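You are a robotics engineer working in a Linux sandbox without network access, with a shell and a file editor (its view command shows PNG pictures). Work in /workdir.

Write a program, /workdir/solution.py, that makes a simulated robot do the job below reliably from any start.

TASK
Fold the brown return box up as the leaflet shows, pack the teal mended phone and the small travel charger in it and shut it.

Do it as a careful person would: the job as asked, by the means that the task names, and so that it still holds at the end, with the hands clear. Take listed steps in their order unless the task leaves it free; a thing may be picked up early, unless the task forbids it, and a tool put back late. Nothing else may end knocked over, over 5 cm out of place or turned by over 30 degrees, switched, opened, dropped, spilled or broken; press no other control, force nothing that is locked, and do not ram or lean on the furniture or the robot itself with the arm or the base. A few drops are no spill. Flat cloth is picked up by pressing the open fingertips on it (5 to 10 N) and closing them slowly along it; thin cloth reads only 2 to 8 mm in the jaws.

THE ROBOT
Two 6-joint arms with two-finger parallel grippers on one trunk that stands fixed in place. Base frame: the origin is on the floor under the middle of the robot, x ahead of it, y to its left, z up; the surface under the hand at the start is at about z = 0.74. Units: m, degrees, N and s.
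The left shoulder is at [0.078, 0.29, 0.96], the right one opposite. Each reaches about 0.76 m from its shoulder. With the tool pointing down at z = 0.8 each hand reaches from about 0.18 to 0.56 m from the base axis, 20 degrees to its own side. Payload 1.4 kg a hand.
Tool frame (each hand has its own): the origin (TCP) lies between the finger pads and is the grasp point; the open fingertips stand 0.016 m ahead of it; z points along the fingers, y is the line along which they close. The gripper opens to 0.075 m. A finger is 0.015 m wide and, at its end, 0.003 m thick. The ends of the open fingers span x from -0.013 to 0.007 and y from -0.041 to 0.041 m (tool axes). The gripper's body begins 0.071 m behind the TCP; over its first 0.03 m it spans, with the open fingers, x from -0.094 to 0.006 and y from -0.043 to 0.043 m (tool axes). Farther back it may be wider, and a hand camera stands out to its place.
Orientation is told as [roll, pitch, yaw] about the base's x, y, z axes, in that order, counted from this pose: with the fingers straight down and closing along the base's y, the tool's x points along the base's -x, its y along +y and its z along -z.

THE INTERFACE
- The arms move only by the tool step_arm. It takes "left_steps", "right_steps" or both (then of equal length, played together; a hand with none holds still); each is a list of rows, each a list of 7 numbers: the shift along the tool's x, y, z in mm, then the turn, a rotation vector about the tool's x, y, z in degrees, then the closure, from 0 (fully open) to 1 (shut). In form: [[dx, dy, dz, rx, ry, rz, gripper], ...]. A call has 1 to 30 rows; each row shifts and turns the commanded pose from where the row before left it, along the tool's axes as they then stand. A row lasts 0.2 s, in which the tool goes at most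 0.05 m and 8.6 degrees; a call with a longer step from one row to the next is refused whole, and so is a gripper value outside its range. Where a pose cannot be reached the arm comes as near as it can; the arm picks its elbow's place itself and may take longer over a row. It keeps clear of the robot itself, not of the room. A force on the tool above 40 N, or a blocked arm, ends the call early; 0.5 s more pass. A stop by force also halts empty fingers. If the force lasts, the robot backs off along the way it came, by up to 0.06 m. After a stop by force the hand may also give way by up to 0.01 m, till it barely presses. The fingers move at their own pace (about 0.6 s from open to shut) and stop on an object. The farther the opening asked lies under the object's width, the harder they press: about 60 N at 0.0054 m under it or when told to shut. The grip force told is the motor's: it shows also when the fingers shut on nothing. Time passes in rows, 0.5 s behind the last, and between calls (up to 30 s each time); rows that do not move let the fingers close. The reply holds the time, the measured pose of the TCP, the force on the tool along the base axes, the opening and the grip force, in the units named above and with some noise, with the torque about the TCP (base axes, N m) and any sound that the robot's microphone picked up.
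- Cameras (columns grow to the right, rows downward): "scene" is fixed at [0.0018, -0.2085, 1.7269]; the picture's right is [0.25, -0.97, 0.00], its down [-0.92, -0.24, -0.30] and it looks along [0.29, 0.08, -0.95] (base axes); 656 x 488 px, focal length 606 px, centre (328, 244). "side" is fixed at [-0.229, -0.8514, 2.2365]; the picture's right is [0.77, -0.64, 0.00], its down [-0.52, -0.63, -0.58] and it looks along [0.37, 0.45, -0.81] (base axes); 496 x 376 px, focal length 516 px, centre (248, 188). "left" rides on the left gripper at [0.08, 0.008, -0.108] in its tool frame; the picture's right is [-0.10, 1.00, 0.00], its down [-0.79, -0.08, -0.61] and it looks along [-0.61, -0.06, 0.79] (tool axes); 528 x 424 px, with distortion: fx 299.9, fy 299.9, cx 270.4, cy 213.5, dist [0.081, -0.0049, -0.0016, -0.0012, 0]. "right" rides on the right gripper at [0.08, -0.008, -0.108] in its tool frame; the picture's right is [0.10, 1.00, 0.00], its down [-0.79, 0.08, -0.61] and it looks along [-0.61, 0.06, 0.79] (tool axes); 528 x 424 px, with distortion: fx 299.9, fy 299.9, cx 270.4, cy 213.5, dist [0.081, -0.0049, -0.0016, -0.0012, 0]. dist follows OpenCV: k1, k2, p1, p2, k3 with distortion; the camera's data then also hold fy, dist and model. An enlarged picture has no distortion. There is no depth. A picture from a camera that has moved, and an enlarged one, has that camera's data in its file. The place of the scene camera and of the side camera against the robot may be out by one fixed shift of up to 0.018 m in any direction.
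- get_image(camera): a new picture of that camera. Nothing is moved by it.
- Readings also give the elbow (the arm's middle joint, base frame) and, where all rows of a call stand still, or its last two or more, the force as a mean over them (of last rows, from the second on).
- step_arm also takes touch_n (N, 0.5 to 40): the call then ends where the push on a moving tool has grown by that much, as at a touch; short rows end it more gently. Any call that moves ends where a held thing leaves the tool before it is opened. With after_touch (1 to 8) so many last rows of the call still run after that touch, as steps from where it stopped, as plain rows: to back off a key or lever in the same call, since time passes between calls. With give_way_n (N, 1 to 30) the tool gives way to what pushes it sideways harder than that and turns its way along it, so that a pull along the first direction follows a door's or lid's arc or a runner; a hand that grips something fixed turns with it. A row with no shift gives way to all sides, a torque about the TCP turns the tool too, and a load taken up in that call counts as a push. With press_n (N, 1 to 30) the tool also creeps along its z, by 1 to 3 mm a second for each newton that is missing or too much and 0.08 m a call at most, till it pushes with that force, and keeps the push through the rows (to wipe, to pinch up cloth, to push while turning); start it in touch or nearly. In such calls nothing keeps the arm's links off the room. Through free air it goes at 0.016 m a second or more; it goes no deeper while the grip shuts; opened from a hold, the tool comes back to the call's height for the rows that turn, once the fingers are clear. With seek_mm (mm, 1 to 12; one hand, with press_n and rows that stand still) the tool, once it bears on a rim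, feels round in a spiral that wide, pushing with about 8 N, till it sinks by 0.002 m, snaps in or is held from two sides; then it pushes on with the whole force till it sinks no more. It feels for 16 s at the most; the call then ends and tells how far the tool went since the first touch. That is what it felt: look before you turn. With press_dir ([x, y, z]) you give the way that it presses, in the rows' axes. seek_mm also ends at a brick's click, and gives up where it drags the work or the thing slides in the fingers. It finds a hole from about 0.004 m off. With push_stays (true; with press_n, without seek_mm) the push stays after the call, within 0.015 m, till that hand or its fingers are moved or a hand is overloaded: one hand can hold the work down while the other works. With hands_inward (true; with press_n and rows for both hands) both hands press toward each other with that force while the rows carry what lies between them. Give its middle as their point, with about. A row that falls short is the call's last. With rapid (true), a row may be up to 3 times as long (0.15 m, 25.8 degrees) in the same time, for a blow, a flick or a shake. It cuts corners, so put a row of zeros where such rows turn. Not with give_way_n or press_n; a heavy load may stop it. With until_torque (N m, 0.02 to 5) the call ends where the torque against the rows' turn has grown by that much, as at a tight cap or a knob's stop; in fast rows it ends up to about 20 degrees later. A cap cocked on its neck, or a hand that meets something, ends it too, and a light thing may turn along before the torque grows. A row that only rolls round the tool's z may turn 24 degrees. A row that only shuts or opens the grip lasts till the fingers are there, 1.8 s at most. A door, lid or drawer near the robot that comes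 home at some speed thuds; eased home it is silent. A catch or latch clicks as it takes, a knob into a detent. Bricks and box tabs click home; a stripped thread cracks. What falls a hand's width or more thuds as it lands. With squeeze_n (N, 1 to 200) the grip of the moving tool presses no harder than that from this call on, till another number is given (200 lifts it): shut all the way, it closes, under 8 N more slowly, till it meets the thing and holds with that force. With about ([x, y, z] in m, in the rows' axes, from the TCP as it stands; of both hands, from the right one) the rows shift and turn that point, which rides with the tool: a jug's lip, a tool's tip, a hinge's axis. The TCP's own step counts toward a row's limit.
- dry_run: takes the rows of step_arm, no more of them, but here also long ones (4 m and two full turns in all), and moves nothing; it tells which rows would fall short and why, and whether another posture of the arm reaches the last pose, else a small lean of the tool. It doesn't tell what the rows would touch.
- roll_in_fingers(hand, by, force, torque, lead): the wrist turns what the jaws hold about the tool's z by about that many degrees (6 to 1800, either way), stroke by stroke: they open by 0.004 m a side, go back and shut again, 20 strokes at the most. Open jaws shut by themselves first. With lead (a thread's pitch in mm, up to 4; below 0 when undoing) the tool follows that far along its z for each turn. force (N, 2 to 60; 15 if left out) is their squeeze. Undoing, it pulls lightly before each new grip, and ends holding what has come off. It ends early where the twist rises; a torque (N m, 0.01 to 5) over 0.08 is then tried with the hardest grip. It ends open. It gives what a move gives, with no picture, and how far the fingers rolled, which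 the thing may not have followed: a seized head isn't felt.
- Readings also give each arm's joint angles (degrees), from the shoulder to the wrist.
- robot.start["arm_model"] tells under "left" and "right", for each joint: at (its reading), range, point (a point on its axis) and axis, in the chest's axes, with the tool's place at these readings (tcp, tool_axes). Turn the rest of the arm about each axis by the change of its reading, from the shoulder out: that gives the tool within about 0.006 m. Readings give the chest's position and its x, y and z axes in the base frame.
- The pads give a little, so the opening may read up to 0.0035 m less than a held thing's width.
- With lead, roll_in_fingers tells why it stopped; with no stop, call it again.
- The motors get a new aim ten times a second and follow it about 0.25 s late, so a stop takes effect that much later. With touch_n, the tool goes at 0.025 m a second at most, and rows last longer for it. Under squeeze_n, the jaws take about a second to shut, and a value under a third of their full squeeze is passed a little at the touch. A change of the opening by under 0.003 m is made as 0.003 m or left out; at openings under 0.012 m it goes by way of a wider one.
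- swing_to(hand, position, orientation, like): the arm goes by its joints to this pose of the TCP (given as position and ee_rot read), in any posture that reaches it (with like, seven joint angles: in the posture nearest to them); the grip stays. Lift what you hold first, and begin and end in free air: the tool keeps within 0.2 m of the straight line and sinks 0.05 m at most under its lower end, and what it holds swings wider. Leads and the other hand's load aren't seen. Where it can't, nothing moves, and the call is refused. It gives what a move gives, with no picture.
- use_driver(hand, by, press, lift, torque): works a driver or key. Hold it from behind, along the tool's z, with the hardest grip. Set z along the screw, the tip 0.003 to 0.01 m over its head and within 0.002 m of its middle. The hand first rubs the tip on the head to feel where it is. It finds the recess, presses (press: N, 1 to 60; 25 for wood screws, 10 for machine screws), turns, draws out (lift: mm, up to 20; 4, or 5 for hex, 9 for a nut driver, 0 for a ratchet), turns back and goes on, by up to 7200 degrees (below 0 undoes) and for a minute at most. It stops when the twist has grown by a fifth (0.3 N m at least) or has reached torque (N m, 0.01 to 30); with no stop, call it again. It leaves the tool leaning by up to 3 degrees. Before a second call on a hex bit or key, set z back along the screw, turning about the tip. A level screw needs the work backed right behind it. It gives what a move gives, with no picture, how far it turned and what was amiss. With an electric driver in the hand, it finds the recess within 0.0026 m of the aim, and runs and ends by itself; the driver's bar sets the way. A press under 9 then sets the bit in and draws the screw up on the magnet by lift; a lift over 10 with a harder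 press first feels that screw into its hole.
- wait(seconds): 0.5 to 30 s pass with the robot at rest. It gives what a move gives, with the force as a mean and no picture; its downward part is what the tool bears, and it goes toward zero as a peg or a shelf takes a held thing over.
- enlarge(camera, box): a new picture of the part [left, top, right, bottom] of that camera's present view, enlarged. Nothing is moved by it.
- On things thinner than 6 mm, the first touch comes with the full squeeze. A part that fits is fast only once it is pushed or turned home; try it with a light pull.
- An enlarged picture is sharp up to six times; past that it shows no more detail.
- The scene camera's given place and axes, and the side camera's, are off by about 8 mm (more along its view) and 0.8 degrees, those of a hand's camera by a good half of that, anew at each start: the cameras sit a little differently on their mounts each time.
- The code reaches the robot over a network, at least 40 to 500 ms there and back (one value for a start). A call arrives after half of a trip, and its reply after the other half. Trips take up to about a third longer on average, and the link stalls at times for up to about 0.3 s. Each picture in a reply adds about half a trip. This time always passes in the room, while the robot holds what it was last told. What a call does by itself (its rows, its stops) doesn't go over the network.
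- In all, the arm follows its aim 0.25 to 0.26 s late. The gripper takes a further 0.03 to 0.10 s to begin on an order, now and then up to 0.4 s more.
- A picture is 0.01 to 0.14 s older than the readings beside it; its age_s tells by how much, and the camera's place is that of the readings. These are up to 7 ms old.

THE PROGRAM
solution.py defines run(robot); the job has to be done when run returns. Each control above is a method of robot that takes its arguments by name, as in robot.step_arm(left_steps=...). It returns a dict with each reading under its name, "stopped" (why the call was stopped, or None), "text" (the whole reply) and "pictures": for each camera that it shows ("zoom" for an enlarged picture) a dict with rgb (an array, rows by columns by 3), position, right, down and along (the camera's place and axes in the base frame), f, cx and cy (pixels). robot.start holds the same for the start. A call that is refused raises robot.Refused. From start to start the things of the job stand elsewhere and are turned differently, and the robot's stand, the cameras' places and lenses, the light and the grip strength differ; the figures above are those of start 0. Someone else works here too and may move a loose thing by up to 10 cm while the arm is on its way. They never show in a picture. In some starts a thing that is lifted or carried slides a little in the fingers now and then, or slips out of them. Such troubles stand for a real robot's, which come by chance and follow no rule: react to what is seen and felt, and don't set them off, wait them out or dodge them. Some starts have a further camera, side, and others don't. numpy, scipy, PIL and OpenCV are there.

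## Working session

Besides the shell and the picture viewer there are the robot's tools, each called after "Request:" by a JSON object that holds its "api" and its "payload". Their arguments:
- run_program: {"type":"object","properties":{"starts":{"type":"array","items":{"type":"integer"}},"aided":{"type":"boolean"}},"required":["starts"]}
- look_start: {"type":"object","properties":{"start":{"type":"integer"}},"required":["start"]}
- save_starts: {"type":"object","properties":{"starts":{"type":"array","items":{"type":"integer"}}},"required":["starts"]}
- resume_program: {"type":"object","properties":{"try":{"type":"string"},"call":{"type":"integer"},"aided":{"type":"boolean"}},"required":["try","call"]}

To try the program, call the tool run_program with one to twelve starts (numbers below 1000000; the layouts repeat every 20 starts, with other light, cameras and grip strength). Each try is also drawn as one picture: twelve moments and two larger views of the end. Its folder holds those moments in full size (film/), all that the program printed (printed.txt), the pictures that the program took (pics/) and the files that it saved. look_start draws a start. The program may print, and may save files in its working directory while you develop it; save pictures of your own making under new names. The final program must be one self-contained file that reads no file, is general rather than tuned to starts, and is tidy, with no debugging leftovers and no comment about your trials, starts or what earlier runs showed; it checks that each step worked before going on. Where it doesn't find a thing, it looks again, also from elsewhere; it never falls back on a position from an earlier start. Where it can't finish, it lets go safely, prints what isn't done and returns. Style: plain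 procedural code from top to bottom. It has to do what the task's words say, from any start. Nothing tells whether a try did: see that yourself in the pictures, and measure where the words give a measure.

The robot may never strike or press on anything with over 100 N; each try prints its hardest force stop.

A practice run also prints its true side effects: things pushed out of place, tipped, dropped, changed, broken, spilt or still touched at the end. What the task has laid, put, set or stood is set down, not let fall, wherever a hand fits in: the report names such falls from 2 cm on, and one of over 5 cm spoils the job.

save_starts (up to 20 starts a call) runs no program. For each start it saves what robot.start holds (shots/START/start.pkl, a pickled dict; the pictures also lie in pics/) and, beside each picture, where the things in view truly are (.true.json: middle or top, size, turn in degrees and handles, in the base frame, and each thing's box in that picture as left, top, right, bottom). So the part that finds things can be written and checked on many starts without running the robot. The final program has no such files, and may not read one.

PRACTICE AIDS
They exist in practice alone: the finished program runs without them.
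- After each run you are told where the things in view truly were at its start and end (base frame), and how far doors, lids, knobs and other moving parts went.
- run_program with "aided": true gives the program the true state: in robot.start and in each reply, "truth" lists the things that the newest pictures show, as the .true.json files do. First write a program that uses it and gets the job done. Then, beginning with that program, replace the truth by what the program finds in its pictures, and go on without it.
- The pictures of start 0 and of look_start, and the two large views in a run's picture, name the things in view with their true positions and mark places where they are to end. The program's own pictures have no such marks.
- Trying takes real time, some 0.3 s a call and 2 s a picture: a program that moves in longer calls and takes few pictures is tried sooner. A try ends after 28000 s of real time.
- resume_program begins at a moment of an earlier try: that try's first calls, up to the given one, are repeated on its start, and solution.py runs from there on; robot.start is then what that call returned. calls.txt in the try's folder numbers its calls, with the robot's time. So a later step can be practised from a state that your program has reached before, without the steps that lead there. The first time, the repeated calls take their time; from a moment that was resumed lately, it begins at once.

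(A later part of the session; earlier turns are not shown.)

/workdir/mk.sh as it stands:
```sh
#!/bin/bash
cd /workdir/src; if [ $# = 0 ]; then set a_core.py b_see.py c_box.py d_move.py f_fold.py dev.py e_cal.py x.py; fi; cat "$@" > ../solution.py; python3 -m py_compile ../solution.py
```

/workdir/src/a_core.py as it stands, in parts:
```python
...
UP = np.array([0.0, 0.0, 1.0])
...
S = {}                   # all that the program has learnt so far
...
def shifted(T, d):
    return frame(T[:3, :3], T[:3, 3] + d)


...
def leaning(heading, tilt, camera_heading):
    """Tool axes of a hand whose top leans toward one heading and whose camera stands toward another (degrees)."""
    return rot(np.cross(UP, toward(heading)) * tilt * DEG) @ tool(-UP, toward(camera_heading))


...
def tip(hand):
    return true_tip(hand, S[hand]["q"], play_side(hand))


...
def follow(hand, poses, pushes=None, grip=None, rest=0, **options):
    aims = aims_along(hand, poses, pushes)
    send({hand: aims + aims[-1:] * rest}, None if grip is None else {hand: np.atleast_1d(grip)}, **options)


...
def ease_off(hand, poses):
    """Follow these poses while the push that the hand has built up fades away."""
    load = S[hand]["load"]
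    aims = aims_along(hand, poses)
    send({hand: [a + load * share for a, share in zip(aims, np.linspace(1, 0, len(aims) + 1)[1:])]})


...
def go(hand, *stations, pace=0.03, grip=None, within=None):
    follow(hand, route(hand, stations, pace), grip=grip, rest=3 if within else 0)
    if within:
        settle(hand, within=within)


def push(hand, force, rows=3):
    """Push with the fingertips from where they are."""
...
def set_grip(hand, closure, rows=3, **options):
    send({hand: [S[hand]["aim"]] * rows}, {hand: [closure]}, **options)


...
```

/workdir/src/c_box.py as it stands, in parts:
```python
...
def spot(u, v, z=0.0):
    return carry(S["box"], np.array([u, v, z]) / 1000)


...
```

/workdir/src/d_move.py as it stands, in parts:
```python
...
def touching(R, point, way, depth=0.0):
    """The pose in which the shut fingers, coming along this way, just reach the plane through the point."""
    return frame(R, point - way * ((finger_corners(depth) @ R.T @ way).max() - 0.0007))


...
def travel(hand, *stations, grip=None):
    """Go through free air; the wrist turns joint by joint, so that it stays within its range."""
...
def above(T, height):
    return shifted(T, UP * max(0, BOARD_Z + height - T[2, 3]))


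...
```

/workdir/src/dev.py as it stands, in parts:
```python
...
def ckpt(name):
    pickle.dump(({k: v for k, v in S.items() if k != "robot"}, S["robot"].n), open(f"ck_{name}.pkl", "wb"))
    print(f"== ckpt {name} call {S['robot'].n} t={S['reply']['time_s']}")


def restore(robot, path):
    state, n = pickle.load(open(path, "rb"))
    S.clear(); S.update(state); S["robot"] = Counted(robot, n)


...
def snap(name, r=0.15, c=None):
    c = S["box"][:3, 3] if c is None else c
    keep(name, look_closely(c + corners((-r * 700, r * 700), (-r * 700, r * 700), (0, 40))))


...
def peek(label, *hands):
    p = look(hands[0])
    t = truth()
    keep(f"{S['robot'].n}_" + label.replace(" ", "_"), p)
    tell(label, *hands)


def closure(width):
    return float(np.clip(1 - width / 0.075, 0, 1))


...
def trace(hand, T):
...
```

```bash
cd /workdir; cat src/b_see.py src/e_cal.py; cat w/lib.py; cat w/t21.py
```

```text
# ---------------------------------------------------------------- the blank (mm; u to its right, v toward the lid)

HALF_OUTLINE = [
    (27.5, -145.3), (30.5, -148.3), (60.5, -148.3), (63, -145.3), (75.8, -145.3), (78.7, -107.7), (79, -102),
    (83.3, -102), (83.3, -68), (82, -62), (82.5, -59), (84.8, -59), (84.8, -109.3), (109.3, -109.3), (119, -89.5),
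    (119, -59), (121, -59), (121, 59), (119, 59), (119, 85), (109, 105), (85, 105), (85, 59), (82, 59), (82, 102),
    (78.3, 102), (78.3, 107.3), (83.5, 108.2), (88.3, 111.3), (96.3, 119.5), (102.5, 129), (108.4, 141),
    (108.4, 195.5), (78.3, 208), (78.3, 215), (72.3, 215.5), (60.5, 245.3)]
OUTLINE = np.array(HALF_OUTLINE + [(-u, v) for u, v in HALF_OUTLINE[::-1]]) / 1000


def edge_samples(polygon, step, shortest):
    """Points along a polygon's longer edges, with the outward normals."""
    turn = np.sign(cv2.contourArea(polygon.astype(np.float32), True))
    points, normals = [], []
    for a, b in zip(polygon, np.roll(polygon, -1, 0)):
        length = norm(b - a)
        if length >= shortest:
            n = max(1, int((length - 0.003) / step))
            for t in (np.arange(n) + 0.5) / n:
                points.append(a + (b - a) * (0.0015 + t * (length - 0.003)) / length)
                normals.append(turn * np.array([b[1] - a[1], a[0] - b[0]]) / length)
    return np.array(points), np.array(normals)


def lying(x, y, yaw):
    return frame(rz(yaw), (x, y, BOARD_Z + CARD / 2))


# ---------------------------------------------------------------- cameras

def camera_frame(picture):
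    u, _, v = np.linalg.svd(np.stack([picture["right"], picture["down"], picture["along"]], 1))
    return frame(u @ v, picture["position"])


def pixels(picture, X):
    """Where points given in the camera's own axes fall in the picture."""
    depth = np.maximum(X[..., 2], 1e-3)
    x, y = X[..., 0] / depth, X[..., 1] / depth
    if picture.get("dist") is not None:
        k1, k2, p1, p2, k3 = picture["dist"]
        r2 = np.minimum(x * x + y * y, 4)
        k = 1 + r2 * (k1 + r2 * (k2 + r2 * k3))
        x, y = x * k + 2 * p1 * x * y + p2 * (r2 + 2 * x * x), y * k + p1 * (r2 + 2 * y * y) + 2 * p2 * x * y
    return np.stack([picture["cx"] + picture["f"] * x, picture["cy"] + picture.get("fy", picture["f"]) * y], -1)


def project(picture, X):
    return pixels(picture, carry(inv(picture["pose"]), X))


def hand_camera(hand, q, side, fix=None):
    fix = S[hand]["fix"] if fix is None else fix
    return true_tip(hand, q, side, fix) @ S[hand]["mount"] @ nudge(fix[12:18])


def look(camera):
    picture = dict(S["robot"].get_image(camera=camera)["pictures"][camera])
    if camera in HANDS:
        picture.update(hand=camera, q=S[camera]["q"], side=play_side(camera), width=S[camera]["width"])
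        picture["pose"] = hand_camera(camera, picture["q"], picture["side"])
    else:
        picture["pose"] = camera_frame(picture) @ nudge(S.get("scene_fix", np.zeros(6)))
    picture["hidden"] = robot_mask(picture)
    return picture


def look_closely(points):
    """An enlarged part of the scene camera's view that holds these points."""
    view = S["scene"]
    spots = project(view, points)
    middle, half = (spots.max(0) + spots.min(0)) / 2, (spots.max(0) - spots.min(0)) / 2 + 8
    size = np.array(view["rgb"].shape[1::-1])
    half = size * np.clip((half / size).max(), 1 / 12, 0.5)
    middle = np.clip(middle, half, size - half)
    box = [int(v) for v in (*(middle - half), *(middle + half))]
    picture = dict(S["robot"].enlarge(camera="scene", box=box)["pictures"]["zoom"])
    picture["pose"] = camera_frame(picture) @ nudge(S.get("scene_fix", np.zeros(6)))
    picture["hidden"] = robot_mask(picture)
    return picture


def corners(xs, ys, zs):
    return np.array([(x, y, z) for x in xs for y in ys for z in zs]) / 1000


def hand_shapes(width):
    """Convex pieces of a gripper, in the axes of its fingertips."""
    shapes = []
    for s in (-1, 1):
        half = width * 500
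        cuts = [corners((back, 7), (s * half, s * (half + thick)), (-depth,))
                for depth, back, thick in ((0, -6, 2.5), (29, -32, 8), (52, -55, 18), (77, -98, 28), (90, -98, 28))]
        shapes += [np.vstack(pair) for pair in zip(cuts, cuts[1:])]
    return shapes + [corners((-98, 10), (-48 - width * 100, 48 + width * 100), (-82, -112))]


def arm_shapes(hand):
    """Convex pieces of a whole arm as it stands, in the base frame."""
    T = tip(hand)
    shapes = [carry(T, s) for s in hand_shapes(S[hand]["width"])]
    shapes += [carry(T, corners((-80, -8), (-36, 36), (-110, -165))), carry(T, corners((-20, 80), (-2, 18), (-117, -133))),
               carry(T, corners((72, 112), (-20, 24), (-106, -146)))]
    joints = links(hand, S[hand]["q"])[:4]
    ball = np.vstack([corners((-577, 577), (-577, 577), (-577, 577)), np.eye(3), -np.eye(3)])
    for a, b, radius in zip(joints, joints[1:], (0.06, 0.055, 0.065)):
        shapes.append(np.vstack([a + ball * radius, b + ball * radius]))
    return shapes


def robot_mask(picture):
    """The part of a picture that the robot may cover."""
    mask = np.zeros(picture["rgb"].shape[:2], np.uint8)
    for hand in HANDS:
        shapes = arm_shapes(hand)
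        for shape in shapes[:9] if picture.get("hand") == hand else shapes:
            X = carry(inv(picture["pose"]), shape)
            if (X[:, 2] > 0.01).sum() > 2:
                spots = np.clip(pixels(picture, X[X[:, 2] > 0.01]), -5000, 5000)
                cv2.fillConvexPoly(mask, cv2.convexHull(spots.astype(np.int32)), 1)
    grow = 9 if S.get("calibrated") else 31
    return cv2.dilate(mask, np.ones((grow, grow), np.uint8)) > 0


def sample(image, spots):
    spots = spots.astype(np.float32)
    return cv2.remap(image, spots[..., 0], spots[..., 1], cv2.INTER_LINEAR, borderValue=(np.nan,) * 3)


def brownness(picture):
    rgb = cv2.GaussianBlur(picture["rgb"].astype(np.float32), (0, 0), 0.7)
    return rgb[..., 0] - rgb[..., 2]


def steepest_fall(image, spots, normals, reach):
    """How far along each normal the image falls most steeply, and by how much."""
    steps = np.arange(-reach - 1, reach + 1.01, 0.5)
    profile = sample(image, spots[:, None] + steps[None, :, None] * normals[:, None])
    fall = profile[:, :-4] - profile[:, 4:]
    seen = np.isfinite(fall[:, fall.shape[1] // 2])
    fall = np.nan_to_num(fall)
    i, k = np.arange(len(fall)), np.clip(fall.argmax(1), 1, fall.shape[1] - 2)
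    a, b, c = fall[i, k - 1], fall[i, k], fall[i, k + 1]
    return steps[2:-2][k] + 0.5 * np.clip(0.5 * (a - c) / np.minimum(a - 2 * b + c, -1e-6), -1, 1), b * seen


def from_above(picture, image, xs, ys, z):
    """The image as a map of the plane at height z: rows along x, columns along y."""
    x, y = np.meshgrid(xs, ys, indexing="ij")
    X = carry(inv(picture["pose"]), np.stack([x, y, np.full_like(x, z)], -1))
    spots = pixels(picture, X)
    spots[X[..., 2] < 0.02] = -9
    return sample(image, spots)


def warmth(picture):
    rgb = cv2.GaussianBlur(picture["rgb"].astype(np.float32), (0, 0), 0.8)
    return (rgb[..., 0] - rgb[..., 2]) / (rgb[..., 0] + rgb[..., 2] + 10)


def search_blank(picture):
    """The best match of the blank's outline on the table, and how clearly it stands out."""
    cell, half = 0.005, 56
    xs, ys = np.arange(-0.1, 1.0, cell), np.arange(-0.5, 0.75, cell)
    image = warmth(picture)
    image[picture["hidden"]] = np.nan
    view = from_above(picture, image, xs, ys, BOARD_Z + CARD)
    known = np.isfinite(view).astype(np.float32)
    view = np.nan_to_num(view)
    best = (-1, None)
    for yaw in np.arange(0, 360, 5) * DEG:
        inside = np.zeros((2 * half + 1,) * 2, np.uint8)
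        cv2.fillPoly(inside, [np.int32(((OUTLINE @ rz(yaw)[:2, :2].T)[:, ::-1] / cell + half) * 16)], 1, shift=4)
        around = cv2.dilate(inside, np.ones((9, 9), np.uint8)) - inside
        rim = inside - cv2.erode(inside, np.ones((9, 9), np.uint8))
        means = []
        for part in (rim, around):
            part = (part / part.sum()).astype(np.float32)
            share = cv2.matchTemplate(known, part, cv2.TM_CCORR)
            means.append(cv2.matchTemplate(view, part, cv2.TM_CCORR) / np.maximum(share, 0.01))
        score = (means[0] - means[1]) * np.sqrt(np.clip(share, 0, 1)) * (share > 0.4)
        i, j = np.unravel_index(score.argmax(), score.shape)
        if score[i, j] > best[0]:
            best = (score[i, j], lying(xs[i + half], ys[j + half], yaw))
    return best


def fit_blank(picture, guess, reaches=(30, 20, 10, 5, 3, 3)):
    """The flat blank's pose in the camera's axes, by its outline, with the weight that it deserves."""
    points, normals = edge_samples(OUTLINE, 0.003, 0.008)
    keep = (np.abs(np.abs(points[:, 0]) - 0.0835) > 0.0035) | (np.abs(points[:, 1]) > 0.11)
    points, normals = points[keep], np.c_[normals[keep], np.zeros(keep.sum())]
    image = brownness(picture)
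    image[picture["hidden"]] = np.nan
    first = pose = inv(picture["pose"]) @ guess
    for reach in reaches:
        facing = ((inv(pose)[:2, 3] - points) * normals[:, :2]).sum(1) > 0
        X = np.c_[points, np.where(facing, -CARD / 2, CARD / 2)]
        spots = pixels(picture, carry(pose, X))
        along = pixels(picture, carry(pose, X + np.cross(UP, normals) * 0.001)) - spots
        across = along[:, ::-1] * (1, -1) / np.maximum(np.linalg.norm(along, axis=1), 1e-9)[:, None]
        across *= np.sign((across * (pixels(picture, carry(pose, X + normals * 0.001)) - spots)).sum(1))[:, None]
        offset, fall = steepest_fall(image, spots, across, reach)
        good = (fall > 8) & (carry(pose, X)[:, 2] > 0.02)
        if good.sum() < 40:
            return None
        X, across, found = X[good], across[good], (spots + offset[:, None] * across)[good]
        for _ in range(4):
            misses = [((pixels(picture, carry(pose @ nudge(x), X)) - found) * across).sum(1)
                      for x in np.vstack([np.zeros(6), np.eye(6) * 1e-5])]
            miss, J = misses[0], (np.array(misses[1:]) - misses[0]).T / 1e-5
            weight = 1 / (1 + (miss / max(0.5, reach / 6)) ** 2) ** (2 if reach < 8 else 1)
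            H = J.T @ (J * weight[:, None])
            prior = np.diag([1e3, 1e3, 1e3, 1e3, 1e3, 1e2]) * reach ** 2
            moved = inv(first) @ pose
            pull = prior @ np.r_[moved[:3, 3], rotvec(moved[:3, :3])]
            pose = pose @ nudge(-np.linalg.solve(H + prior, J.T @ (weight * miss) + pull))
    close = np.abs(miss) < 1
    if close.sum() < 50 or close.mean() < 0.7:
        return None
    return pose, np.linalg.inv(H + np.eye(6))


def find_edge(picture):
    """The board's left edge, as a frame on it whose y points off the board; None where it doesn't show."""
    image = np.log(cv2.GaussianBlur(picture["rgb"].astype(np.float32).sum(2), (0, 0), 0.7) + 10)
    image[picture["hidden"]] = np.nan
    xs, ys = np.arange(0.15, 0.9, 0.004), np.arange(-0.1, 0.6, 0.001)
    view = from_above(picture, image, xs, ys, BOARD_Z)
    blank = np.zeros(view.shape, np.uint8)
    spots = carry(S["box"], np.c_[OUTLINE, 0 * OUTLINE[:, 0]])
    cv2.fillPoly(blank, [np.int32((spots[:, 1::-1] - (ys[0], xs[0])) / (0.001, 0.004))], 1)
    view[cv2.dilate(blank, np.ones((9, 33), np.uint8)) > 0] = np.nan
    rise = np.nan_to_num(np.roll(view, -3, 1) - np.roll(view, 3, 1))
    board = np.nanmedian(view[38:90, :int((S["box"][1, 3] - ys[0]) * 1000)])
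    step = np.nan_to_num(np.roll(view, -20, 1) - np.roll(view, 20, 1))
    dark = np.maximum(np.roll(view, 20, 1), np.roll(view, 40, 1)) < board + 0.25
    rise = np.clip(rise, 0, None) * ((step > 0.2) & dark)
    rows, best = np.arange(len(xs)), (0, None)
    for slope in np.arange(-0.3, 0.3, 0.004):
        columns = np.arange(170, 530)[:, None] + np.int32(np.round(slope * (xs - 0.4) * 1000))
        score = np.minimum(rise[rows, np.clip(columns, 8, len(ys) - 9)], 0.4).sum(1)
        if score.max() > best[0]:
            best = (score.max(), np.clip(columns[score.argmax()], 8, len(ys) - 9))
    if best[0] < 5:
        return None
    near = rise[rows[:, None], best[1][:, None] + np.arange(-7, 8)] ** 2
    strength = near.max(1)
    good = strength > 0.4 * np.percentile(strength[strength > 0.02], 70)
    found = ys[best[1]] + near @ np.arange(-7, 8) / np.maximum(near.sum(1), 1e-9) / 1000
    dx, dy, x, y = cv2.fitLine(np.float32(np.c_[xs, found][good] * 1000), cv2.DIST_WELSCH, 1.0, 0.01, 0.001).ravel()
    return frame(rz(np.arctan(dy / dx)), (0.4, (y + (400 - x) * dy / dx) / 1000, BOARD_Z))


def find_apexes(picture):
    """The corners of the two open fingertips, where they show against something bright."""
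    image = cv2.GaussianBlur(picture["rgb"][..., 0].astype(np.float32), (0, 0), 0.7)
    found = []
    for s in (-1, 1):
        T = inv(S[picture["hand"]]["mount"])
        guess = pixels(picture, carry(T, np.array([APEX * (1, s, 1), APEX * (1, s, 1) + (0, s * 0.0044, -0.024)])))
        x, y = guess[0].astype(int)
        patch = image[y - 50:y + 60, x - 45:x + 45]
        low, high = np.percentile(patch, [4, 60])
        dark = (patch < (low + high) / 2).astype(np.uint8)
        count, labels = cv2.connectedComponents(cv2.morphologyEx(dark, cv2.MORPH_OPEN, np.ones((4, 4), np.uint8)))
        finger = labels == np.bincount(labels[-1], minlength=count + 1)[1:].argmax() + 1
        rows, columns = np.nonzero(finger)
        if high < 2 * low or not len(rows) or not 10 < rows.min() < 90 or finger[rows.min() + 6].sum() > 22:
            return None
        top = np.array([columns[rows <= rows.min() + 1].mean() + x - 45, rows.min() + y - 50.0])
        down = unit(guess[1] - guess[0])
        out = s * np.array([down[1], -down[0]])
        edge = top + np.arange(7, 26)[:, None] * down
        offset, fall = steepest_fall(-image, edge, np.tile(out, (len(edge), 1)), 6)
        slope, side = np.polyfit(np.arange(7, 26), offset, 1)
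        end, fall_end = steepest_fall(-image, top + (side - np.arange(2, 4.1))[:, None] * out, np.tile(-down, (3, 1)), 4)
        if min(fall.min(), fall_end.min()) < 0.2 * (high - low) or abs(slope) > 0.15:
            return None
        found.append(top + side * out - end.mean() * down)
    return np.array(found)


# ---------------------------------------------------------------- calibration

APEX = np.array([0.005, 0.0406, -0.0003])      # outer corner of an open fingertip on the camera's side
# Per arm: joint zeros, shift and tilt of its foot, shift and turn of its camera on the mount.
FIX_GUESS = np.r_[np.zeros(10), -1.0 * DEG, np.zeros(7)]
FIX_SPREAD = np.r_[np.array([1, 1, 1, 3, 3, 3]) * DEG, [0.005] * 3, np.array([0.2, 0.3, 0.05]) * DEG,
                   [0.006] * 3, [0.4 * DEG] * 3]
SCENE_SPREAD = np.r_[[0.012] * 3, [0.8 * DEG] * 3]
VIEW_NOISE = np.diag(np.r_[[0.0005] * 3, [0.1 * DEG] * 3] ** 2)


def use_view(picture, reaches=(30, 20, 10, 5, 3, 3)):
    """Add a picture of the flat blank to what the calibration goes by."""
    fit = fit_blank(picture, S["box"], reaches)
    if fit is None:
        return False
    hand = picture.get("hand")
    view = dict(seen=fit[0], weight=np.linalg.cholesky(np.linalg.inv(fit[1] + VIEW_NOISE)).T, spell=len(S["spells"]) - 1)
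    if hand:
        S[hand]["views"].append(dict(view, q=picture["q"], side=picture["side"]))
        apexes = find_apexes(picture) if picture["width"] > 0.074 else None
        if apexes is not None:
            S[hand]["apexes"].append(apexes)
            S[hand]["lens"] = {k: picture[k] for k in ("f", "fy", "cx", "cy", "dist") if k in picture}
    else:
        S["scene_views"].append(dict(view, pose=camera_frame(picture)))
    return True


def calibrate():
    """Find the errors of both arms and of the cameras, and the blank's places, that explain all views best."""
    def unpack(x):
        fixes = {hand: FIX_GUESS + FIX_SPREAD * x[18 * i:18 * i + 18] for i, hand in enumerate(HANDS)}
        return fixes, SCENE_SPREAD * x[36:42], [lying(*p) for p in x[42:].reshape(-1, 3) * 0.01]

    def misfit(view, camera, box):
        D = inv(view["seen"]) @ inv(camera) @ box
        return view["weight"] @ np.r_[D[:3, 3], cv2.Rodrigues(D[:3, :3])[0].ravel()]

    def misfits(x):
        fixes, scene, boxes = unpack(x)
        out = [misfit(v, v["pose"] @ nudge(scene), boxes[v["spell"]]) for v in S["scene_views"]]
        for hand in HANDS:
            out += [misfit(v, hand_camera(hand, v["q"], v["side"], fixes[hand]), boxes[v["spell"]]) for v in S[hand]["views"]]
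            if S[hand]["apexes"]:
                X = carry(inv(S[hand]["mount"] @ nudge(fixes[hand][12:])), [APEX * (1, -1, 1), APEX])
                out.append((pixels(S[hand]["lens"], X) - np.median(S[hand]["apexes"], 0)).ravel() / 0.4)
        return np.concatenate(out + [x[:42]])

    start = np.r_[S["errors"], np.ravel([(*T[:2, 3], yaw_of(T)) for T in S["spells"]]) * 100]
    result = least_squares(misfits, start, loss="soft_l1", f_scale=2.0, xtol=1e-5, ftol=1e-4, max_nfev=25)
    fixes, S["scene_fix"], S["spells"] = unpack(result.x)
    S["errors"], S["box"] = result.x[:42], S["spells"][-1]
    S["scene"]["pose"] = camera_frame(S["scene"]) @ nudge(S["scene_fix"])
    for hand in HANDS:
        S[hand]["fix"] = fixes[hand]
    return result.fun


def viewpoint(hand, target, R, distance):
    """The fingertips' pose from which the hand camera has the target just ahead of the fingers."""
    return frame(R, target - R @ (S[hand]["mount"][:3, 3] + distance * unit([-0.38, 0, 0.92])))


def park(hand):
    return frame(tool(-UP, [-1, 0, 0]), (0.22, 0.46 if hand == "left" else -0.46, 0.96))


def survey(hand, plan):
    middle = carry(S["box"], (0, 0.02, 0))
    heading = np.arctan2(*(middle - ARM_FOOT[hand])[1::-1])
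    for i, (pitch, roll, turn, distance) in enumerate(plan):
        for extra in range(0, 40, 5):
            R = rz(heading) @ ry(-(pitch + extra) * DEG) @ rx(roll * DEG) @ POINT_DOWN @ rz(turn * DEG)
            T = viewpoint(hand, middle, R, distance)
            if slack(hand, T) > 3: break
        else:
            continue
        a = S[hand]["aim"]; b = joints_for(hand, T)
        n = int(np.abs(b - a).max() / (6 * DEG)) + 1
        send({hand: list(np.linspace(a, b, n + 1)[1:]) + [b] * 2})
        p = look(hand)
        ok = use_view(p)
        if not ok: print(hand, i, extra, "no fit")
        if i == 0: calibrate()


def startup(robot):
    begin(Counted(robot))
    for hand in HANDS:
        swing(hand, park(hand))
    S["scene"] = look("scene")
    score, S["box"] = search_blank(S["scene"])
    print("blank", score, S["box"][:3, 3] * 1000, yaw_of(S["box"]) / DEG)
    S.update(spells=[S["box"]], scene_views=[], errors=np.zeros(42))
    print(use_view(look_closely(carry(S["box"], np.c_[OUTLINE * 1.1, 0 * OUTLINE[:, 0]]))))
    calibrate()
    plan = [(5, 0, 0, .36), (0, 0, 60, .3), (25, 25, 50, .26), (30, 0, 0, .2), (25, -25, -50, .26), (0, 0, -60, .28), (0, 0, 0, .22)]
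    for hand in HANDS:
        survey(hand, plan)
        go(hand, shifted(tip(hand), UP * .08), park(hand))
    t = time.process_time()
    r = calibrate()
    S["calibrated"] = True
    print("cal", time.process_time() - t, np.sqrt((r ** 2).mean()), np.abs(r).max(), [len(S[h]["apexes"]) for h in HANDS], S["box"][:3, 3] * 1000, yaw_of(S["box"]) / DEG)
    ckpt("cal")
import pickle,sys,numpy as np
for f in ("a_core","b_see","c_box","d_move","f_fold"): exec(open(f'/workdir/src/{f}.py').read())
np.set_printoptions(suppress=True, precision=1, linewidth=200)
def load(p):
    st,n=pickle.load(open(p,'rb')); S.clear(); S.update(st)
def seg(a,b,n=4): return np.array(a)+np.linspace(0,1,n)[:,None]*(np.array(b)-a)
NAMES=np.repeat(['fing','bar','body','cam','motor','link','fore'],4)
def balls(hand,q):
    sh,el,pi,wr,T=links(hand,q); T=T@TIP; A=rz(q[0])@ry(q[1]+q[2]+q[3])
    loc=np.vstack([seg([0,0,0.],[-.044,0,-.08]),seg([-.044,-.053,-.111],[-.044,.053,-.111]),seg([-.044,0,-.11],[-.044,0,-.18]),seg([0.,0,-.125],[.064,0,-.125])])
    return np.vstack([carry(T,loc),seg(wr,wr-A[:,0]*.082),seg(wr,pi),seg(pi,el)]),np.r_[np.linspace(.033,.059,4),np.repeat([.028,.03,.022,.029,.046,.04],4)]
def gap(ql,qr):
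    a,r=balls('left',ql); b,s=balls('right',qr)
    d=np.linalg.norm(a[:,None]-b[None],axis=2)-r[:,None]-s[None]
    i,j=np.unravel_index(d.argmin(),d.shape)
    return round(d.min()*1000),f"{NAMES[i]}-{NAMES[j]}"
def cmd(hand,T,f=(0,0,0)):
    q=joints_for(hand,T); return q+give(hand,q,np.array(f,float))
exec(open('/workdir/w/lib.py').read())
load('runs/049_start6/ck_squeezed.pkl')
print(S['aside'], S['box'][:3,3]*1000)
for ur,aside,rl in ((-34,15,0),(-45,22,0),(-55,25,5)):
  S['aside']=aside
  qr=cmd('right',shifted(at_front((-62,22),rl),np.array([(ur+30)/1000,0,0])),(0,0,-2))
  print(ur,aside,rl,'slack',slack('right',shifted(at_front((-62,22),rl),np.array([(ur+30)/1000,0,0]))))
  for ul in (45,62):
    for lh in (90,60,30):
      row=[]
      for lean in (15,30,45):
        for cam in (90,180):
            T=touching(leaning(lh,lean,cam),spot(ul,-62,43),-UP)
            row.append(f"{lean}/{cam}:{slack('left',T):.0f},{gap(cmd('left',T,(0,0,-20)),qr)[0]}")
      print('  ',ul,lh,' '.join(row))
```

```bash
cd /workdir; tail -40 runs/049_start6/printed.txt; ls runs/049_start6 | tail -30; ls start0/pics; ls shots/0 shots/0/pics 2>/dev/null
```

```text
w44 [-30.4 -89.3  48.8] [-0.4  0.5  1. ] F [-2.2 -2.7  1. ] Rside 90, inner 5, top 6, Lfront ear 84, front 77, Rfront ear 89, Lside 66
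w44 [-30.6 -68.7  53.3] [-0.6  6.   4.1] F [-1.  -3.9  2.5] Rside 90, inner 9, top 11, Lfront ear 93, front 91, Rfront ear 90, Lside 66
w44 [-31.7 -71.9  49.1] [-1.7 -2.3 -0.6] F [-1.4 -6.   5.8] Rside 90, inner 10, top 14, Lfront ear 95, front 91, Rfront ear 98, Lside 66
w44 [-31.3 -65.2  46.2] [-1.3 -0.3 -2.2] F [-1.7 -3.8  6. ] Rside 90, top 35, inner 11, Lfront ear 103, front 92, Rfront ear 107, Lside 66
w44 [-30.8 -61.1  42.9] [-0.8  0.1 -2.8] F [-0.8 -3.   6.5] Rside 90, top 55, Lfront ear 116, inner 11, front 92, Rfront ear 107, Lside 69
== ckpt level call 296 t=438.0
w44 [-31.  -60.8  42.7] [-1.   0.4 -3. ] F [-0.9 -3.5  7. ] top 58, Lfront ear 116, inner 10, front 91, Rside 90, Lside 70, Rfront ear 99
w44 [-29.4 -58.7  41.5] [ 0.6  2.5 -4.1] F [ 0.3 -0.4  5. ] top 63, Lfront ear 91, inner 8, Lside 92, front 91, Rfront ear 96, Rside 84
 box [0.351, 0.147, 0.747] 0.0 tilt 0 | Lback ear 50, top 63, Lfront ear 91, inner 8, Lside 92, front 91, Rfront ear 96, Lwing 1, Rside 84, Rback ear 79 
== ckpt pushed call 306 t=451.4
w44 [-29.8 -57.4  37.9] [ 0.2 -0.  -1.9] F [-0.6 -3.7  7.3] top 68, Lfront ear 91, inner 15, front 90, Lside 92, Rfront ear 97, Rside 85
w44 [-29.3 -58.1  32.7] [ 0.7 -2.4  0. ] F [ 0.5 -4.3 11.2] Lfront ear 91, top 70, front 90, inner 35, Lside 92, Rfront ear 96, Rside 85
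w44 [-33.2 -55.5  19.8] [ -3.2   0.1 -12.8] F [ 0.8 -0.8  4.7] Lfront ear 89, top 96, front 87, inner 35, Lside 90, Rfront ear 90, Rside 90
== ckpt capped call 314 t=457.6
w44 [-33.8 -55.3  14.9] [ -3.8   1.  -14.2] F [-0.  -0.8  4.9] Lfront ear 90, top 97, front 88, inner 40, Lside 90, Rfront ear 90, Rside 90
w44 [-35.5 -56.8  15.9] [ -5.5  -0.5 -13.3] F [-1.2  0.1  3.4] Lfront ear 89, top 97, front 88, inner 38, Lside 90, Rfront ear 89, Rside 90
w44 [-35.3 -57.4  16. ] [ -5.3  -1.1 -13.1] F [-0.2  0.8  4.2] Lfront ear 89, top 97, front 88, inner 38, Lside 90, Rfront ear 89, Rside 90
w44 [-35.3 -58.   15.8] [ -5.3  -1.7 -13.3] F [0.2 1.9 3.9] Lfront ear 89, top 97, front 88, inner 38, Lside 90, Rfront ear 89, Rside 90
w44 [-35.1 -59.5  15.8] [ -5.1  -3.2 -13.3] F [0.2 1.8 2.9] Lfront ear 89, top 97, front 88, inner 38, Lside 90, Rfront ear 89, Rside 90
w44 [-36.8 -64.2  17. ] [-6.8 -6.4 -8.6] F [-1.4  0.3  3.3] Lfront ear 89, top 97, front 87, inner 37, Lside 90, Rfront ear 89, Rside 90
w44 [-36.6 -64.4  17.2] [-6.6 -6.6 -8.4] F [-2.9 -0.4  3. ] Lfront ear 89, top 97, front 88, inner 37, Lside 90, Rfront ear 89, Rside 90
w44 [-36.  -63.7  17.4] [-6.  -5.8 -8.2] F [-1.6  0.1  4.6] Lfront ear 89, top 97, front 88, inner 37, Lside 90, Rfront ear 89, Rside 90
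w44 [-35.3 -63.1  17.5] [-5.3 -5.3 -8.1] F [-2.6 -1.2  4.4] Lfront ear 89, top 97, front 88, inner 37, Lside 90, Rfront ear 89, Rside 90
w44 [-34.8 -62.9  17.3] [-4.8 -5.1 -8.3] F [-2.5 -0.9  4.1] Lfront ear 89, top 97, front 88, inner 37, Lside 90, Rfront ear 89, Rside 90
w44 [-28.5 -60.5  12.5] [ 1.5 -0.2 -9.8] F [-2.4 -0.   3.1] Lfront ear 89, top 97, inner 38, front 88, Lside 90, Rfront ear 89, Rside 90
w44 [-28.5 -62.9  12.9] [ 1.5 -2.7 -9.4] F [-0.9  0.   4. ] Lfront ear 89, top 97, inner 38, front 88, Lside 90, Rfront ear 89, Rside 90
w44 [-29.1 -63.9  13.6] [ 0.9 -3.7 -8.8] F [-1.1  0.1  2.7] Lfront ear 89, top 97, inner 38, front 88, Lside 90, Rfront ear 89, Rside 90
w44 [-29.  -64.7  13.6] [ 1.  -4.4 -8.8] F [0.  0.5 3.7] Lfront ear 89, top 97, inner 39, front 88, Lside 90, Rfront ear 89, Rside 90
w44 [-29.3 -65.1  13.3] [ 0.7 -4.8 -9. ] F [ 0.6 -1.2  3.7] Lfront ear 89, top 97, inner 39, front 88, Lside 90, Rfront ear 89, Rside 90
== ckpt sloped call 344 t=474.6
w24 [-35.  -68.4   5.6] [ -5.  -17.3 -16.6] F [-0.  -3.9  4.2] Lfront ear 89, inner 60, front 89, top 96, Lside 90, Rfront ear 89, Rside 90
STOP stopped in row 3 (right hand): the held thing left the tool; the commanded pose is now the measured one
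w17 [-35.  -65.2   5.8] [ -5.   -7.1 -10.2] F [ 0.5 -0.7  0.2] Lfront ear 90, inner 91, front 90, top 76, Lside 88, Rfront ear 90, Rside 88
STOP stopped in row 3 (right hand): the held thing left the tool; the commanded pose is now the measured one
w13 [-34.2 -64.4   6. ] [ -4.2  -6.3 -10. ] F [-0.6 -0.8  0.4] Lfront ear 90, inner 102, front 90, top 71, Lside 88, Rfront ear 90, Rside 88
w9 [-34.2 -64.4   6.1] [-4.2 -6.3 -9.9] F [-0.2 -1.9  0. ] Lfront ear 90, inner 110, front 90, top 70, Lside 88, Rfront ear 90, Rside 88
== ckpt squeezed call 354 t=483.3
 box [0.345, 0.138, 0.748] 2.0 tilt 0 | Lfront ear 90, inner 110, front 90, top 70, Lside 88, Lback ear 50, Rfront ear 90, Lwing 1, Rside 88, Rback ear 79 
front box [0.342, 0.108, 0.748] 7.0 tilt 0 | Lwing 1, lid -1, Lback ear 50, Rback ear 79, Lside 74 
== ckpt front call 363 t=498.4
p_330_tr.png
p_332_tr.pkl
p_332_tr.png
p_334_tr.pkl
p_334_tr.png
p_336_tr.pkl
p_336_tr.png
p_338_tr.pkl
p_338_tr.png
p_340_tr.pkl
p_340_tr.png
p_342_tr.pkl
p_342_tr.png
p_344_tr.pkl
p_344_tr.png
p_346_tr.pkl
p_346_tr.png
p_349_tr.pkl
p_349_tr.png
p_352_tr.pkl
p_352_tr.png
p_354_tr.pkl
p_354_tr.png
p_front.pkl
p_front.png
p_front2.pkl
p_front2.png
pics
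printed.txt
solution.py
000_left.json
000_left.png
000_right.json
000_right.png
000_scene.json
000_scene.png
000_side.json
000_side.png
shots/0:
pics
start.pkl

shots/0/pics:
000_left.json
000_left.png
000_left.true.json
000_right.json
000_right.png
000_right.true.json
000_scene.json
000_scene.png
000_scene.true.json
000_side.json
000_side.png
000_side.true.json
```

View /workdir/runs/049_start6/p_354_tr.png

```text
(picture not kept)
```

View /workdir/runs/049_start6/p_front2.png

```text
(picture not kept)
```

```bash
cd /workdir; ls w | head -100; cat shots/0/pics/000_scene.true.json | head -120
```

```text
a.png
b.png
base.py
cal.pkl
crop.py
e1.py
geo.py
kin.py
lay.pkl
lay.py
lib.py
m.png
mont.py
rect.png
rect.py
sc0.png
sc12.png
sc16.png
sc4.png
sc8.png
t1.py
t10.py
t11.py
t12.py
t13.py
t14.py
t15.py
t2.py
t20.py
t21.py
t3.py
t4.py
t5.py
t6.py
t7.py
t8.py
t9.py
{"time_s": 0.0, "things": [{"name": "brown return box", "centre": [0.461, 0.104, 0.747], "size": [0.163, 0.123, 0.003], "yaw": 41.0, "tilt": 0, "foot_top_z": [0.746, 0.749], "box": [185, 92, 278, 193]}, {"name": "teal mended phone", "centre": [0.468, -0.189, 0.754], "size": [0.112, 0.046, 0.017], "yaw": 89.0, "tilt": 0, "foot_top_z": [0.746, 0.763], "box": [355, 154, 422, 194]}, {"name": "brown return box inside", "top": [0.46, 0.105, 0.749], "size": [0.136, 0.086], "yaw": 41.0}, {"name": "small travel charger", "centre": [0.251, -0.179, 0.757], "size": [0.062, 0.032, 0.023], "yaw": -36.0, "tilt": 0, "foot_top_z": [0.746, 0.769], "box": [333, 274, 370, 308]}, {"name": "brown return box left lid wing", "centre": [0.287, 0.165, 0.747], "handles": [[0.275, 0.166, 0.747]], "moves": "turns", "axis": [-0.65, 0.76, 0.0], "pivot": [0.3, 0.172, 0.747], "now": 0.0, "shut_open": [90.0, 0.0], "box": [135, 202, 190,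 238]}, {"name": "brown return box left back ear", "centre": [0.332, 0.099, 0.747], "handles": [[0.327, 0.116, 0.747]], "moves": "turns", "axis": [0.76, 0.65, 0.0], "pivot": [0.346, 0.081, 0.747], "now": 0.0, "shut_open": [90.0, 0.0], "box": [192, 194, 224, 217]}, {"name": "brown return box lid", "centre": [0.358, 0.223, 0.747], "moves": "turns", "axis": [0.76, 0.65, 0.0], "pivot": [0.395, 0.18, 0.747], "now": -0.0, "shut_open": [90.0, 0.0], "box": [101, 130, 192, 227]}, {"name": "brown return box back wall", "centre": [0.408, 0.165, 0.747], "moves": "turns", "axis": [0.76, 0.65, 0.0], "pivot": [0.42, 0.15, 0.747], "now": -0.0, "shut_open": [90.0, 0.0], "box": [160, 122, 214, 203]}, {"name": "brown return box lid flap", "centre": [0.311, 0.277, 0.747], "handles": [[0.306, 0.283, 0.747]], "moves": "turns", "axis": [0.76, 0.65, 0.0], "pivot": [0.321, 0.265, 0.747], "now": -0.0, "shut_open": [90.0, 0.0], "box": [95, 156, 130, 227]}, {"name": "brown return box left side", "centre": [0.384, 0.037, 0.747], "moves": "turns", "axis": [-0.65, 0.76, 0.0], "pivot": [0.399, 0.05, 0.747], "now": -0.0, "shut_open": [90.0, 0.0], "box": [216, 165, 287, 211]}, {"name": "brown return box right lid wing", "centre": [0.425, 0.284, 0.747], "handles": [[0.426, 0.296, 0.747]], "moves": "turns", "axis": [0.65, -0.76, 0.0], "pivot": [0.416, 0.273, 0.747], "now": 0.0, "shut_open": [90.0, 0.0], "box": [121, 138, 134, 145]}, {"name": "brown return box right back ear", "centre": [0.484, 0.23, 0.747], "handles": [[0.471, 0.24, 0.747]], "moves": "turns", "axis": [0.76, 0.65, 0.0], "pivot": [0.5, 0.214, 0.747], "now": 0.0, "shut_open": [90.0, 0.0], "box": [161, 115, 173, 125]}, {"name": "brown return box left front ear", "centre": [0.438, -0.025, 0.747], "handles": [[0.456, -0.033, 0.747]], "moves": "turns",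 "axis": [-0.76, -0.65, 0.0], "pivot": [0.422, -0.007, 0.747], "now": -0.0, "shut_open": [90.0, 0.0], "box": [278, 156, 309, 183]}, {"name": "brown return box right side", "centre": [0.537, 0.17, 0.747], "moves": "turns", "axis": [0.65, -0.76, 0.0], "pivot": [0.522, 0.157, 0.747], "now": 0.0, "shut_open": [90.0, 0.0], "box": [193, 77, 240, 113]}, {"name": "brown return box front wall", "centre": [0.514, 0.042, 0.747], "moves": "turns", "axis": [-0.76, -0.65, 0.0], "pivot": [0.501, 0.057, 0.747], "now": -0.0, "shut_open": [90.0, 0.0], "box": [242, 84, 299, 165]}, {"name": "brown return box wall top", "centre": [0.529, 0.025, 0.747], "moves": "turns", "axis": [-0.76, -0.65, 0.0], "pivot": [0.526, 0.027, 0.747], "now": 0.0, "shut_open": [90.0, 0.0], "box": [262, 84, 301, 155]}]}
```

```bash
cd /workdir; cat > src/x.py <<'EOF'


def run(robot):
    restore(robot, "/workdir/runs/049_start6/ck_squeezed.pkl")
    S["watch"] = ["front", "top", "inner", "side"]
    S["trace"] = "right"
    T = tip("right")
    set_grip("right", 1.0, rows=4, squeeze_n=12)
    print(S["reply"]["text"])
    trace("right", T)
    for f in (6, 12, 18, 25):
        push("right", -UP * f)
        trace("right", T)
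        print({k: v for k, v in S["reply"].items() if not k.startswith(("left", "right", "chest", "text", "pictures", "truth"))}, S["reply"]["right_grasp_force"])
    snap("pressed", .1)
    ckpt("pressed")
EOF
./mk.sh
```

```text
(no output)
```

Request:
{"api": "resume_program", "payload": {"try": "049_start6", "call": 354, "aided": true}}

```text
start 6: the program crashed; ended at 490 s after 9 calls; force stops 0; side effects: return box front is still touched; return box inner is still touched; picture: runs/050_start6/film.png
truly, at the start (base frame, m): brown return box middle [0.405, 0.143, 0.747], turned -92.0 degrees; teal mended phone middle [0.484, -0.181, 0.754], turned -107.0 degrees; brown return box inside top [0.407, 0.143, 0.749], turned -92.0 degrees; small travel charger middle [0.29, -0.237, 0.757], turned 96.0 degrees; brown return box left front ear middle [0.327, 0.247, 0.747], turned to -0.0 degrees (shut 90.0, open 0.0); brown return box left side middle [0.409, 0.244, 0.747], turned to -0.0 degrees (shut 90.0, open 0.0); brown return box inner wall middle [0.278, 0.148, 0.747], turned to 0.0 degrees (shut 90.0, open 0.0); brown return box left back ear middle [0.489, 0.241, 0.747], turned to 0.0 degrees (shut 90.0, open 0.0); brown return box wall top middle [0.301, 0.147, 0.747], turned to 0.0 degrees (shut 90.0, open 0.0); brown return box front wall middle [0.324, 0.146, 0.747], turned to -0.0 degrees (shut 90.0, open 0.0)
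truly, at the end (base frame, m): brown return box middle [0.345, 0.138, 0.747], turned 2.0 degrees; teal mended phone middle [0.484, -0.181, 0.754], turned -107.0 degrees; brown return box inside top [0.345, 0.14, 0.749], turned 2.0 degrees; small travel charger middle [0.29, -0.237, 0.757], turned 96.0 degrees; brown return box left front ear middle [0.289, 0.078, 0.768], turned to 89.7 degrees (shut 90.0, open 0.0); brown return box inner wall middle [0.347, 0.083, 0.769], turned to 107.9 degrees (shut 90.0, open 0.0); brown return box front wall middle [0.347, 0.077, 0.767], turned to 90.4 degrees (shut 90.0, open 0.0); brown return box wall top middle [0.347, 0.081, 0.787], turned to 72.3 degrees (shut 90.0, open 0.0); brown return box left side middle [0.263, 0.136, 0.767], turned to 87.9 degrees (shut 90.0, open 0.0); brown return box left back ear middle [0.278, 0.209, 0.767], turned to 50.5 degrees (shut 90.0, open 0.0); brown return box right front ear middle [0.405, 0.082, 0.768], turned to 89.7 degrees (shut 90.0, open 0.0); brown return box left lid wing middle [0.249, 0.295, 0.747], turned to 1.3 degrees (shut 90.0, open 0.0); brown return box back wall middle [0.343, 0.22, 0.747], turned to -0.0 degrees (shut 90.0, open 0.0); brown return box lid middle [0.34, 0.296, 0.747], turned to -0.4 degrees (shut 90.0, open 0.0); brown return box right side middle [0.428, 0.141, 0.767], turned to 87.9 degrees (shut 90.0, open 0.0); brown return box right back ear middle [0.404, 0.203, 0.768], turned to 78.7 degrees (shut 90.0, open 0.0)
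truly, parts that move: brown return box left front ear turns from 90 (shut) to 0 (open) degrees: -0 at the start, -0 to 116 on the way, 89.7 at the end; brown return box left side turns from 90 (shut) to 0 (open) degrees: -0 at the start, -0 to 92.3 on the way, 87.9 at the end; brown return box inner wall turns from 90 (shut) to 0 (open) degrees: 0 at the start, 0 to 109.8 on the way, 107.9 at the end; brown return box left back ear turns from 90 (shut) to 0 (open) degrees: 0 at the start, 0 to 50.5 on the way, 50.5 at the end; brown return box wall top turns from 90 (shut) to 0 (open) degrees: 0 at the start, -0.1 to 97.2 on the way, 72.3 at the end; brown return box front wall turns from 90 (shut) to 0 (open) degrees: -0 at the start, -0 to 91.6 on the way, 90.4 at the end; brown return box lid flap turns from 90 (shut) to 0 (open) degrees: -0 at the start, -0 to -0 on the way, -0 at the end; brown return box left lid wing turns from 90 (shut) to 0 (open) degrees: 1.3 at the start, 1.3 to 1.3 on the way, 1.3 at the end
time_s: 484.9
left_position: [0.2511, 0.2387, 0.8336]
left_ee_rot: [-18.0, -41.2, -59.9]
left_wrist_force: [0.1, -0.1, 0.2]
left_mean force: [0.16, -0.26, -0.08]
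left_torque: [0.01, -0.03, 0.01]
left_width: 0.0
left_grasp_force: 38.9
left_joint angles: [-7.4, -0.4, 0.0, 146.1, 37.8, 45.8, -75.5]
left_elbow: [0.0781, 0.3023, 1.224]
right_position: [0.3109, 0.0714, 0.7733]
right_ee_rot: [-2.6, -11.8, -0.5]
right_wrist_force: [0.4, -1.4, 0.8]
right_mean force: [-0.65, -1.43, 0.17]
right_torque: [0.11, 0.09, 0.06]
right_width: 0.0087
right_grasp_force: 30.1
right_joint angles: [55.5, 51.1, 0.0, 77.9, 46.6, 101.2, 55.9]
right_elbow: [0.1879, -0.114, 1.1258]
right joints allow a turn about the tool's z of: [60.0, -80.0]
chest position: [0.0001, 0.0003, 0.96]
chest axes: [[1.0, 0.0, 0.0], [0.0, 1.0, 0.0], [0.0, 0.0, 1.0]]
w9 [-34.6 -64.2   6.2] [-0.4  0.1  0.1] F [ 0.3 -1.4  0.8] Lfront ear 90, inner 110, front 90, top 70, Lside 88, Rfront ear 90, Rside 88
w9 [-34.8 -64.6   5.8] [-0.6 -0.3 -0.4] F [ 1.8  0.7 11.6] Lfront ear 90, inner 110, front 90, top 70, Lside 88, Rfront ear 90, Rside 88
{'stopped': None, 'time_s': 486.4} 29.3
w9 [-35.  -65.5   5.1] [-0.7 -1.1 -1. ] F [ 0.3  1.3 16. ] Lfront ear 90, inner 110, front 90, top 71, Lside 88, Rfront ear 90, Rside 88
{'stopped': None, 'time_s': 487.8} 29.6
w9 [-36.3 -66.7   3.8] [-2.  -2.3 -2.3] F [ 0.9  0.1 23.5] Lfront ear 90, inner 109, front 90, top 71, Lside 88, Rfront ear 90, Rside 88
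{'stopped': None, 'time_s': 489.2} 29.9
Traceback (most recent call last):
  File "solution.py", line 1304, in run
    push("right", -UP * f)
    ~~~~^^^^^^^^^^^^^^^^^^
  File "solution.py", line 336, in push
    send({hand: list(np.linspace(arm["aim"], aim, rows + 1)[1:])})
    ~~~~^^^^^^^^^^^^^^^^^^^^^^^^^^^^^^^^^^^^^^^^^^^^^^^^^^^^^^^^^^
  File "solution.py", line 243, in send
    raise GiveUp(str({k: v for k, v in reply.items() if "out of reach" in k}))
<run_path>.GiveUp: {'right hand out of reach, approached as far as the arm can': "row 1 (row 1: the arm would meet the robot's body; short by 0.008 m and 1.0 degrees)"}
```

```bash
cd /workdir; cat > src/x.py <<'EOF'


def run(robot):
    restore(robot, "/workdir/runs/049_start6/ck_squeezed.pkl")
    S["watch"] = ["front", "top", "inner", "side"]
    S["trace"] = "right"
    ease_off("right", [tip("right")] * 2)
    T = tip("right")
    set_grip("right", closure(0.013), rows=4, squeeze_n=12)
    trace("right", T); print(S["reply"]["right_grasp_force"])
    set_grip("right", 1.0, rows=6, squeeze_n=12)
    trace("right", T); print(S["reply"]["right_grasp_force"])
    P = touching(leaning(75, 45, 180), spot(52, -63, 43), -UP)
    go("left", above(shifted(tip("left"), (0, .04, 0)), 0.1))
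    travel("left", above(shifted(P, (0, .06, 0)), 0.1), grip=1.0)
    go("left", shifted(P, UP * 0.008), pace=0.015, within=0.002)
    peek("over", "left", "right")
    go("left", P, pace=0.004)
    for f in (4, 8, 14, 20, 26):
        follow("left", [P] * 2, [[(-UP * f, None)]] * 2, rest=1)
        print([l for l in S["reply"]["text"].splitlines() if not l.startswith(("left", "right", "chest", "time"))])
        trace("left", P)
    snap("pressed", .1)
    ckpt("pressed")
EOF
./mk.sh
```

```text
(no output)
```

Request:
{"api": "resume_program", "payload": {"try": "049_start6", "call": 354, "aided": true}}

```text
start 6: the program ran to its end; ended at 506 s after 24 calls; force stops 0; side effects: return box front is still touched; return box roll is still touched; return box inner is still touched; picture: runs/051_start6/film.png
truly, at the start (base frame, m): brown return box middle [0.405, 0.143, 0.747], turned -92.0 degrees; teal mended phone middle [0.484, -0.181, 0.754], turned -107.0 degrees; brown return box inside top [0.407, 0.143, 0.749], turned -92.0 degrees; small travel charger middle [0.29, -0.237, 0.757], turned 96.0 degrees; brown return box left front ear middle [0.327, 0.247, 0.747], turned to -0.0 degrees (shut 90.0, open 0.0); brown return box left side middle [0.409, 0.244, 0.747], turned to -0.0 degrees (shut 90.0, open 0.0); brown return box inner wall middle [0.278, 0.148, 0.747], turned to 0.0 degrees (shut 90.0, open 0.0); brown return box left back ear middle [0.489, 0.241, 0.747], turned to 0.0 degrees (shut 90.0, open 0.0); brown return box wall top middle [0.301, 0.147, 0.747], turned to 0.0 degrees (shut 90.0, open 0.0); brown return box front wall middle [0.324, 0.146, 0.747], turned to -0.0 degrees (shut 90.0, open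 0.0)
truly, at the end (base frame, m): brown return box middle [0.347, 0.139, 0.748], turned 2.0 degrees; teal mended phone middle [0.484, -0.181, 0.754], turned -107.0 degrees; brown return box inside top [0.347, 0.141, 0.75], turned 2.0 degrees; small travel charger middle [0.29, -0.237, 0.757], turned 96.0 degrees; brown return box left front ear middle [0.291, 0.079, 0.769], turned to 89.7 degrees (shut 90.0, open 0.0); brown return box right front ear middle [0.407, 0.083, 0.768], turned to 89.7 degrees (shut 90.0, open 0.0); brown return box inner wall middle [0.349, 0.084, 0.769], turned to 102.1 degrees (shut 90.0, open 0.0); brown return box front wall middle [0.349, 0.078, 0.768], turned to 90.2 degrees (shut 90.0, open 0.0); brown return box wall top middle [0.349, 0.081, 0.788], turned to 78.4 degrees (shut 90.0, open 0.0); brown return box right side middle [0.429, 0.142, 0.767], turned to 88.3 degrees (shut 90.0, open 0.0); brown return box left side middle [0.265, 0.137, 0.768], turned to 88.3 degrees (shut 90.0, open 0.0); brown return box right back ear middle [0.406, 0.204, 0.768], turned to 78.7 degrees (shut 90.0, open 0.0); brown return box left back ear middle [0.28, 0.21, 0.768], turned to 50.5 degrees (shut 90.0, open 0.0); brown return box back wall middle [0.345, 0.221, 0.748], turned to -0.1 degrees (shut 90.0, open 0.0); brown return box right lid wing middle [0.434, 0.302, 0.747], turned to 0.1 degrees (shut 90.0, open 0.0); brown return box lid middle [0.343, 0.297, 0.748], turned to -0.4 degrees (shut 90.0, open 0.0)
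truly, parts that move: brown return box left front ear turns from 90 (shut) to 0 (open) degrees: -0 at the start, -0 to 89.7 on the way, 89.7 at the end; brown return box left side turns from 90 (shut) to 0 (open) degrees: -0 at the start, -0 to 88.3 on the way, 88.3 at the end; brown return box inner wall turns from 90 (shut) to 0 (open) degrees: 0 at the start, 0 to 109.8 on the way, 102.1 at the end; brown return box left back ear turns from 90 (shut) to 0 (open) degrees: 0 at the start, 0 to 50.5 on the way, 50.5 at the end; brown return box wall top turns from 90 (shut) to 0 (open) degrees: 0 at the start, 0 to 78.4 on the way, 78.4 at the end; brown return box front wall turns from 90 (shut) to 0 (open) degrees: -0 at the start, -0 to 90.3 on the way, 90.2 at the end; brown return box right front ear turns from 90 (shut) to 0 (open) degrees: 89.7 at the start, 89.5 to 89.7 on the way, 89.7 at the end; brown return box left lid wing turns from 90 (shut) to 0 (open) degrees: 1.3 at the start, 1.3 to 1.3 on the way, 1.3 at the end
w13 [-34.1 -63.7   6.3] [0.2 0.4 0.1] F [-0.1 -0.6 -0.3] Lfront ear 90, inner 103, front 89, top 71, Lside 88, Rfront ear 90, Rside 88
1.5
w9 [-34.1 -63.2   6.4] [0.2 0.9 0.2] F [-0.7  0.9 -0.1] Lfront ear 90, inner 109, front 90, top 71, Lside 88, Rfront ear 90, Rside 88
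11.4
over ltip [ 53.  -64.8  54.6] w 0.0 F [ 1.1 -0.7 -0.3] rtip [-33.4 -63.3   6.7] w 9.1 F [-0.5  0.9  0.6] box [0.347, 0.139, 0.748] 2.0 tilt 0 | Lfront ear 90, inner 109, front 90, top 71, Rfront ear 90, Lside 88, Rside 88, Rback ear 79, Lback ear 50 
[]
w0 [ 51.  -64.4  41. ] [-1.  -1.4 -3.9] F [-0.1 -1.6  3.3] Lfront ear 90, Rfront ear 90, inner 108, front 90, top 72, Rside 88, Lside 88
[]
w0 [ 51.5 -63.6  40.8] [-0.5 -0.6 -4.1] F [-0.8 -1.3  7.3] Lfront ear 90, Rfront ear 90, inner 108, front 90, top 72, Rside 88, Lside 88
[]
w0 [ 52.5 -62.4  40. ] [ 0.5  0.6 -5. ] F [-2.4 -1.5 13.8] Lfront ear 90, Rfront ear 90, inner 108, front 90, top 72, Rside 88, Lside 88
[]
w0 [ 52.1 -62.7  38.8] [ 0.1  0.3 -6.2] F [-4.4 -0.5 16.3] Lfront ear 90, Rfront ear 90, inner 107, front 90, top 73, Rside 88, Lside 88
[]
w0 [ 52.2 -62.   37. ] [ 0.2  1.  -8. ] F [-3.   0.2 21.8] Lfront ear 90, Rfront ear 90, inner 103, front 90, top 78, Rside 88, Lside 88
== ckpt pressed call 378 t=505.9
```

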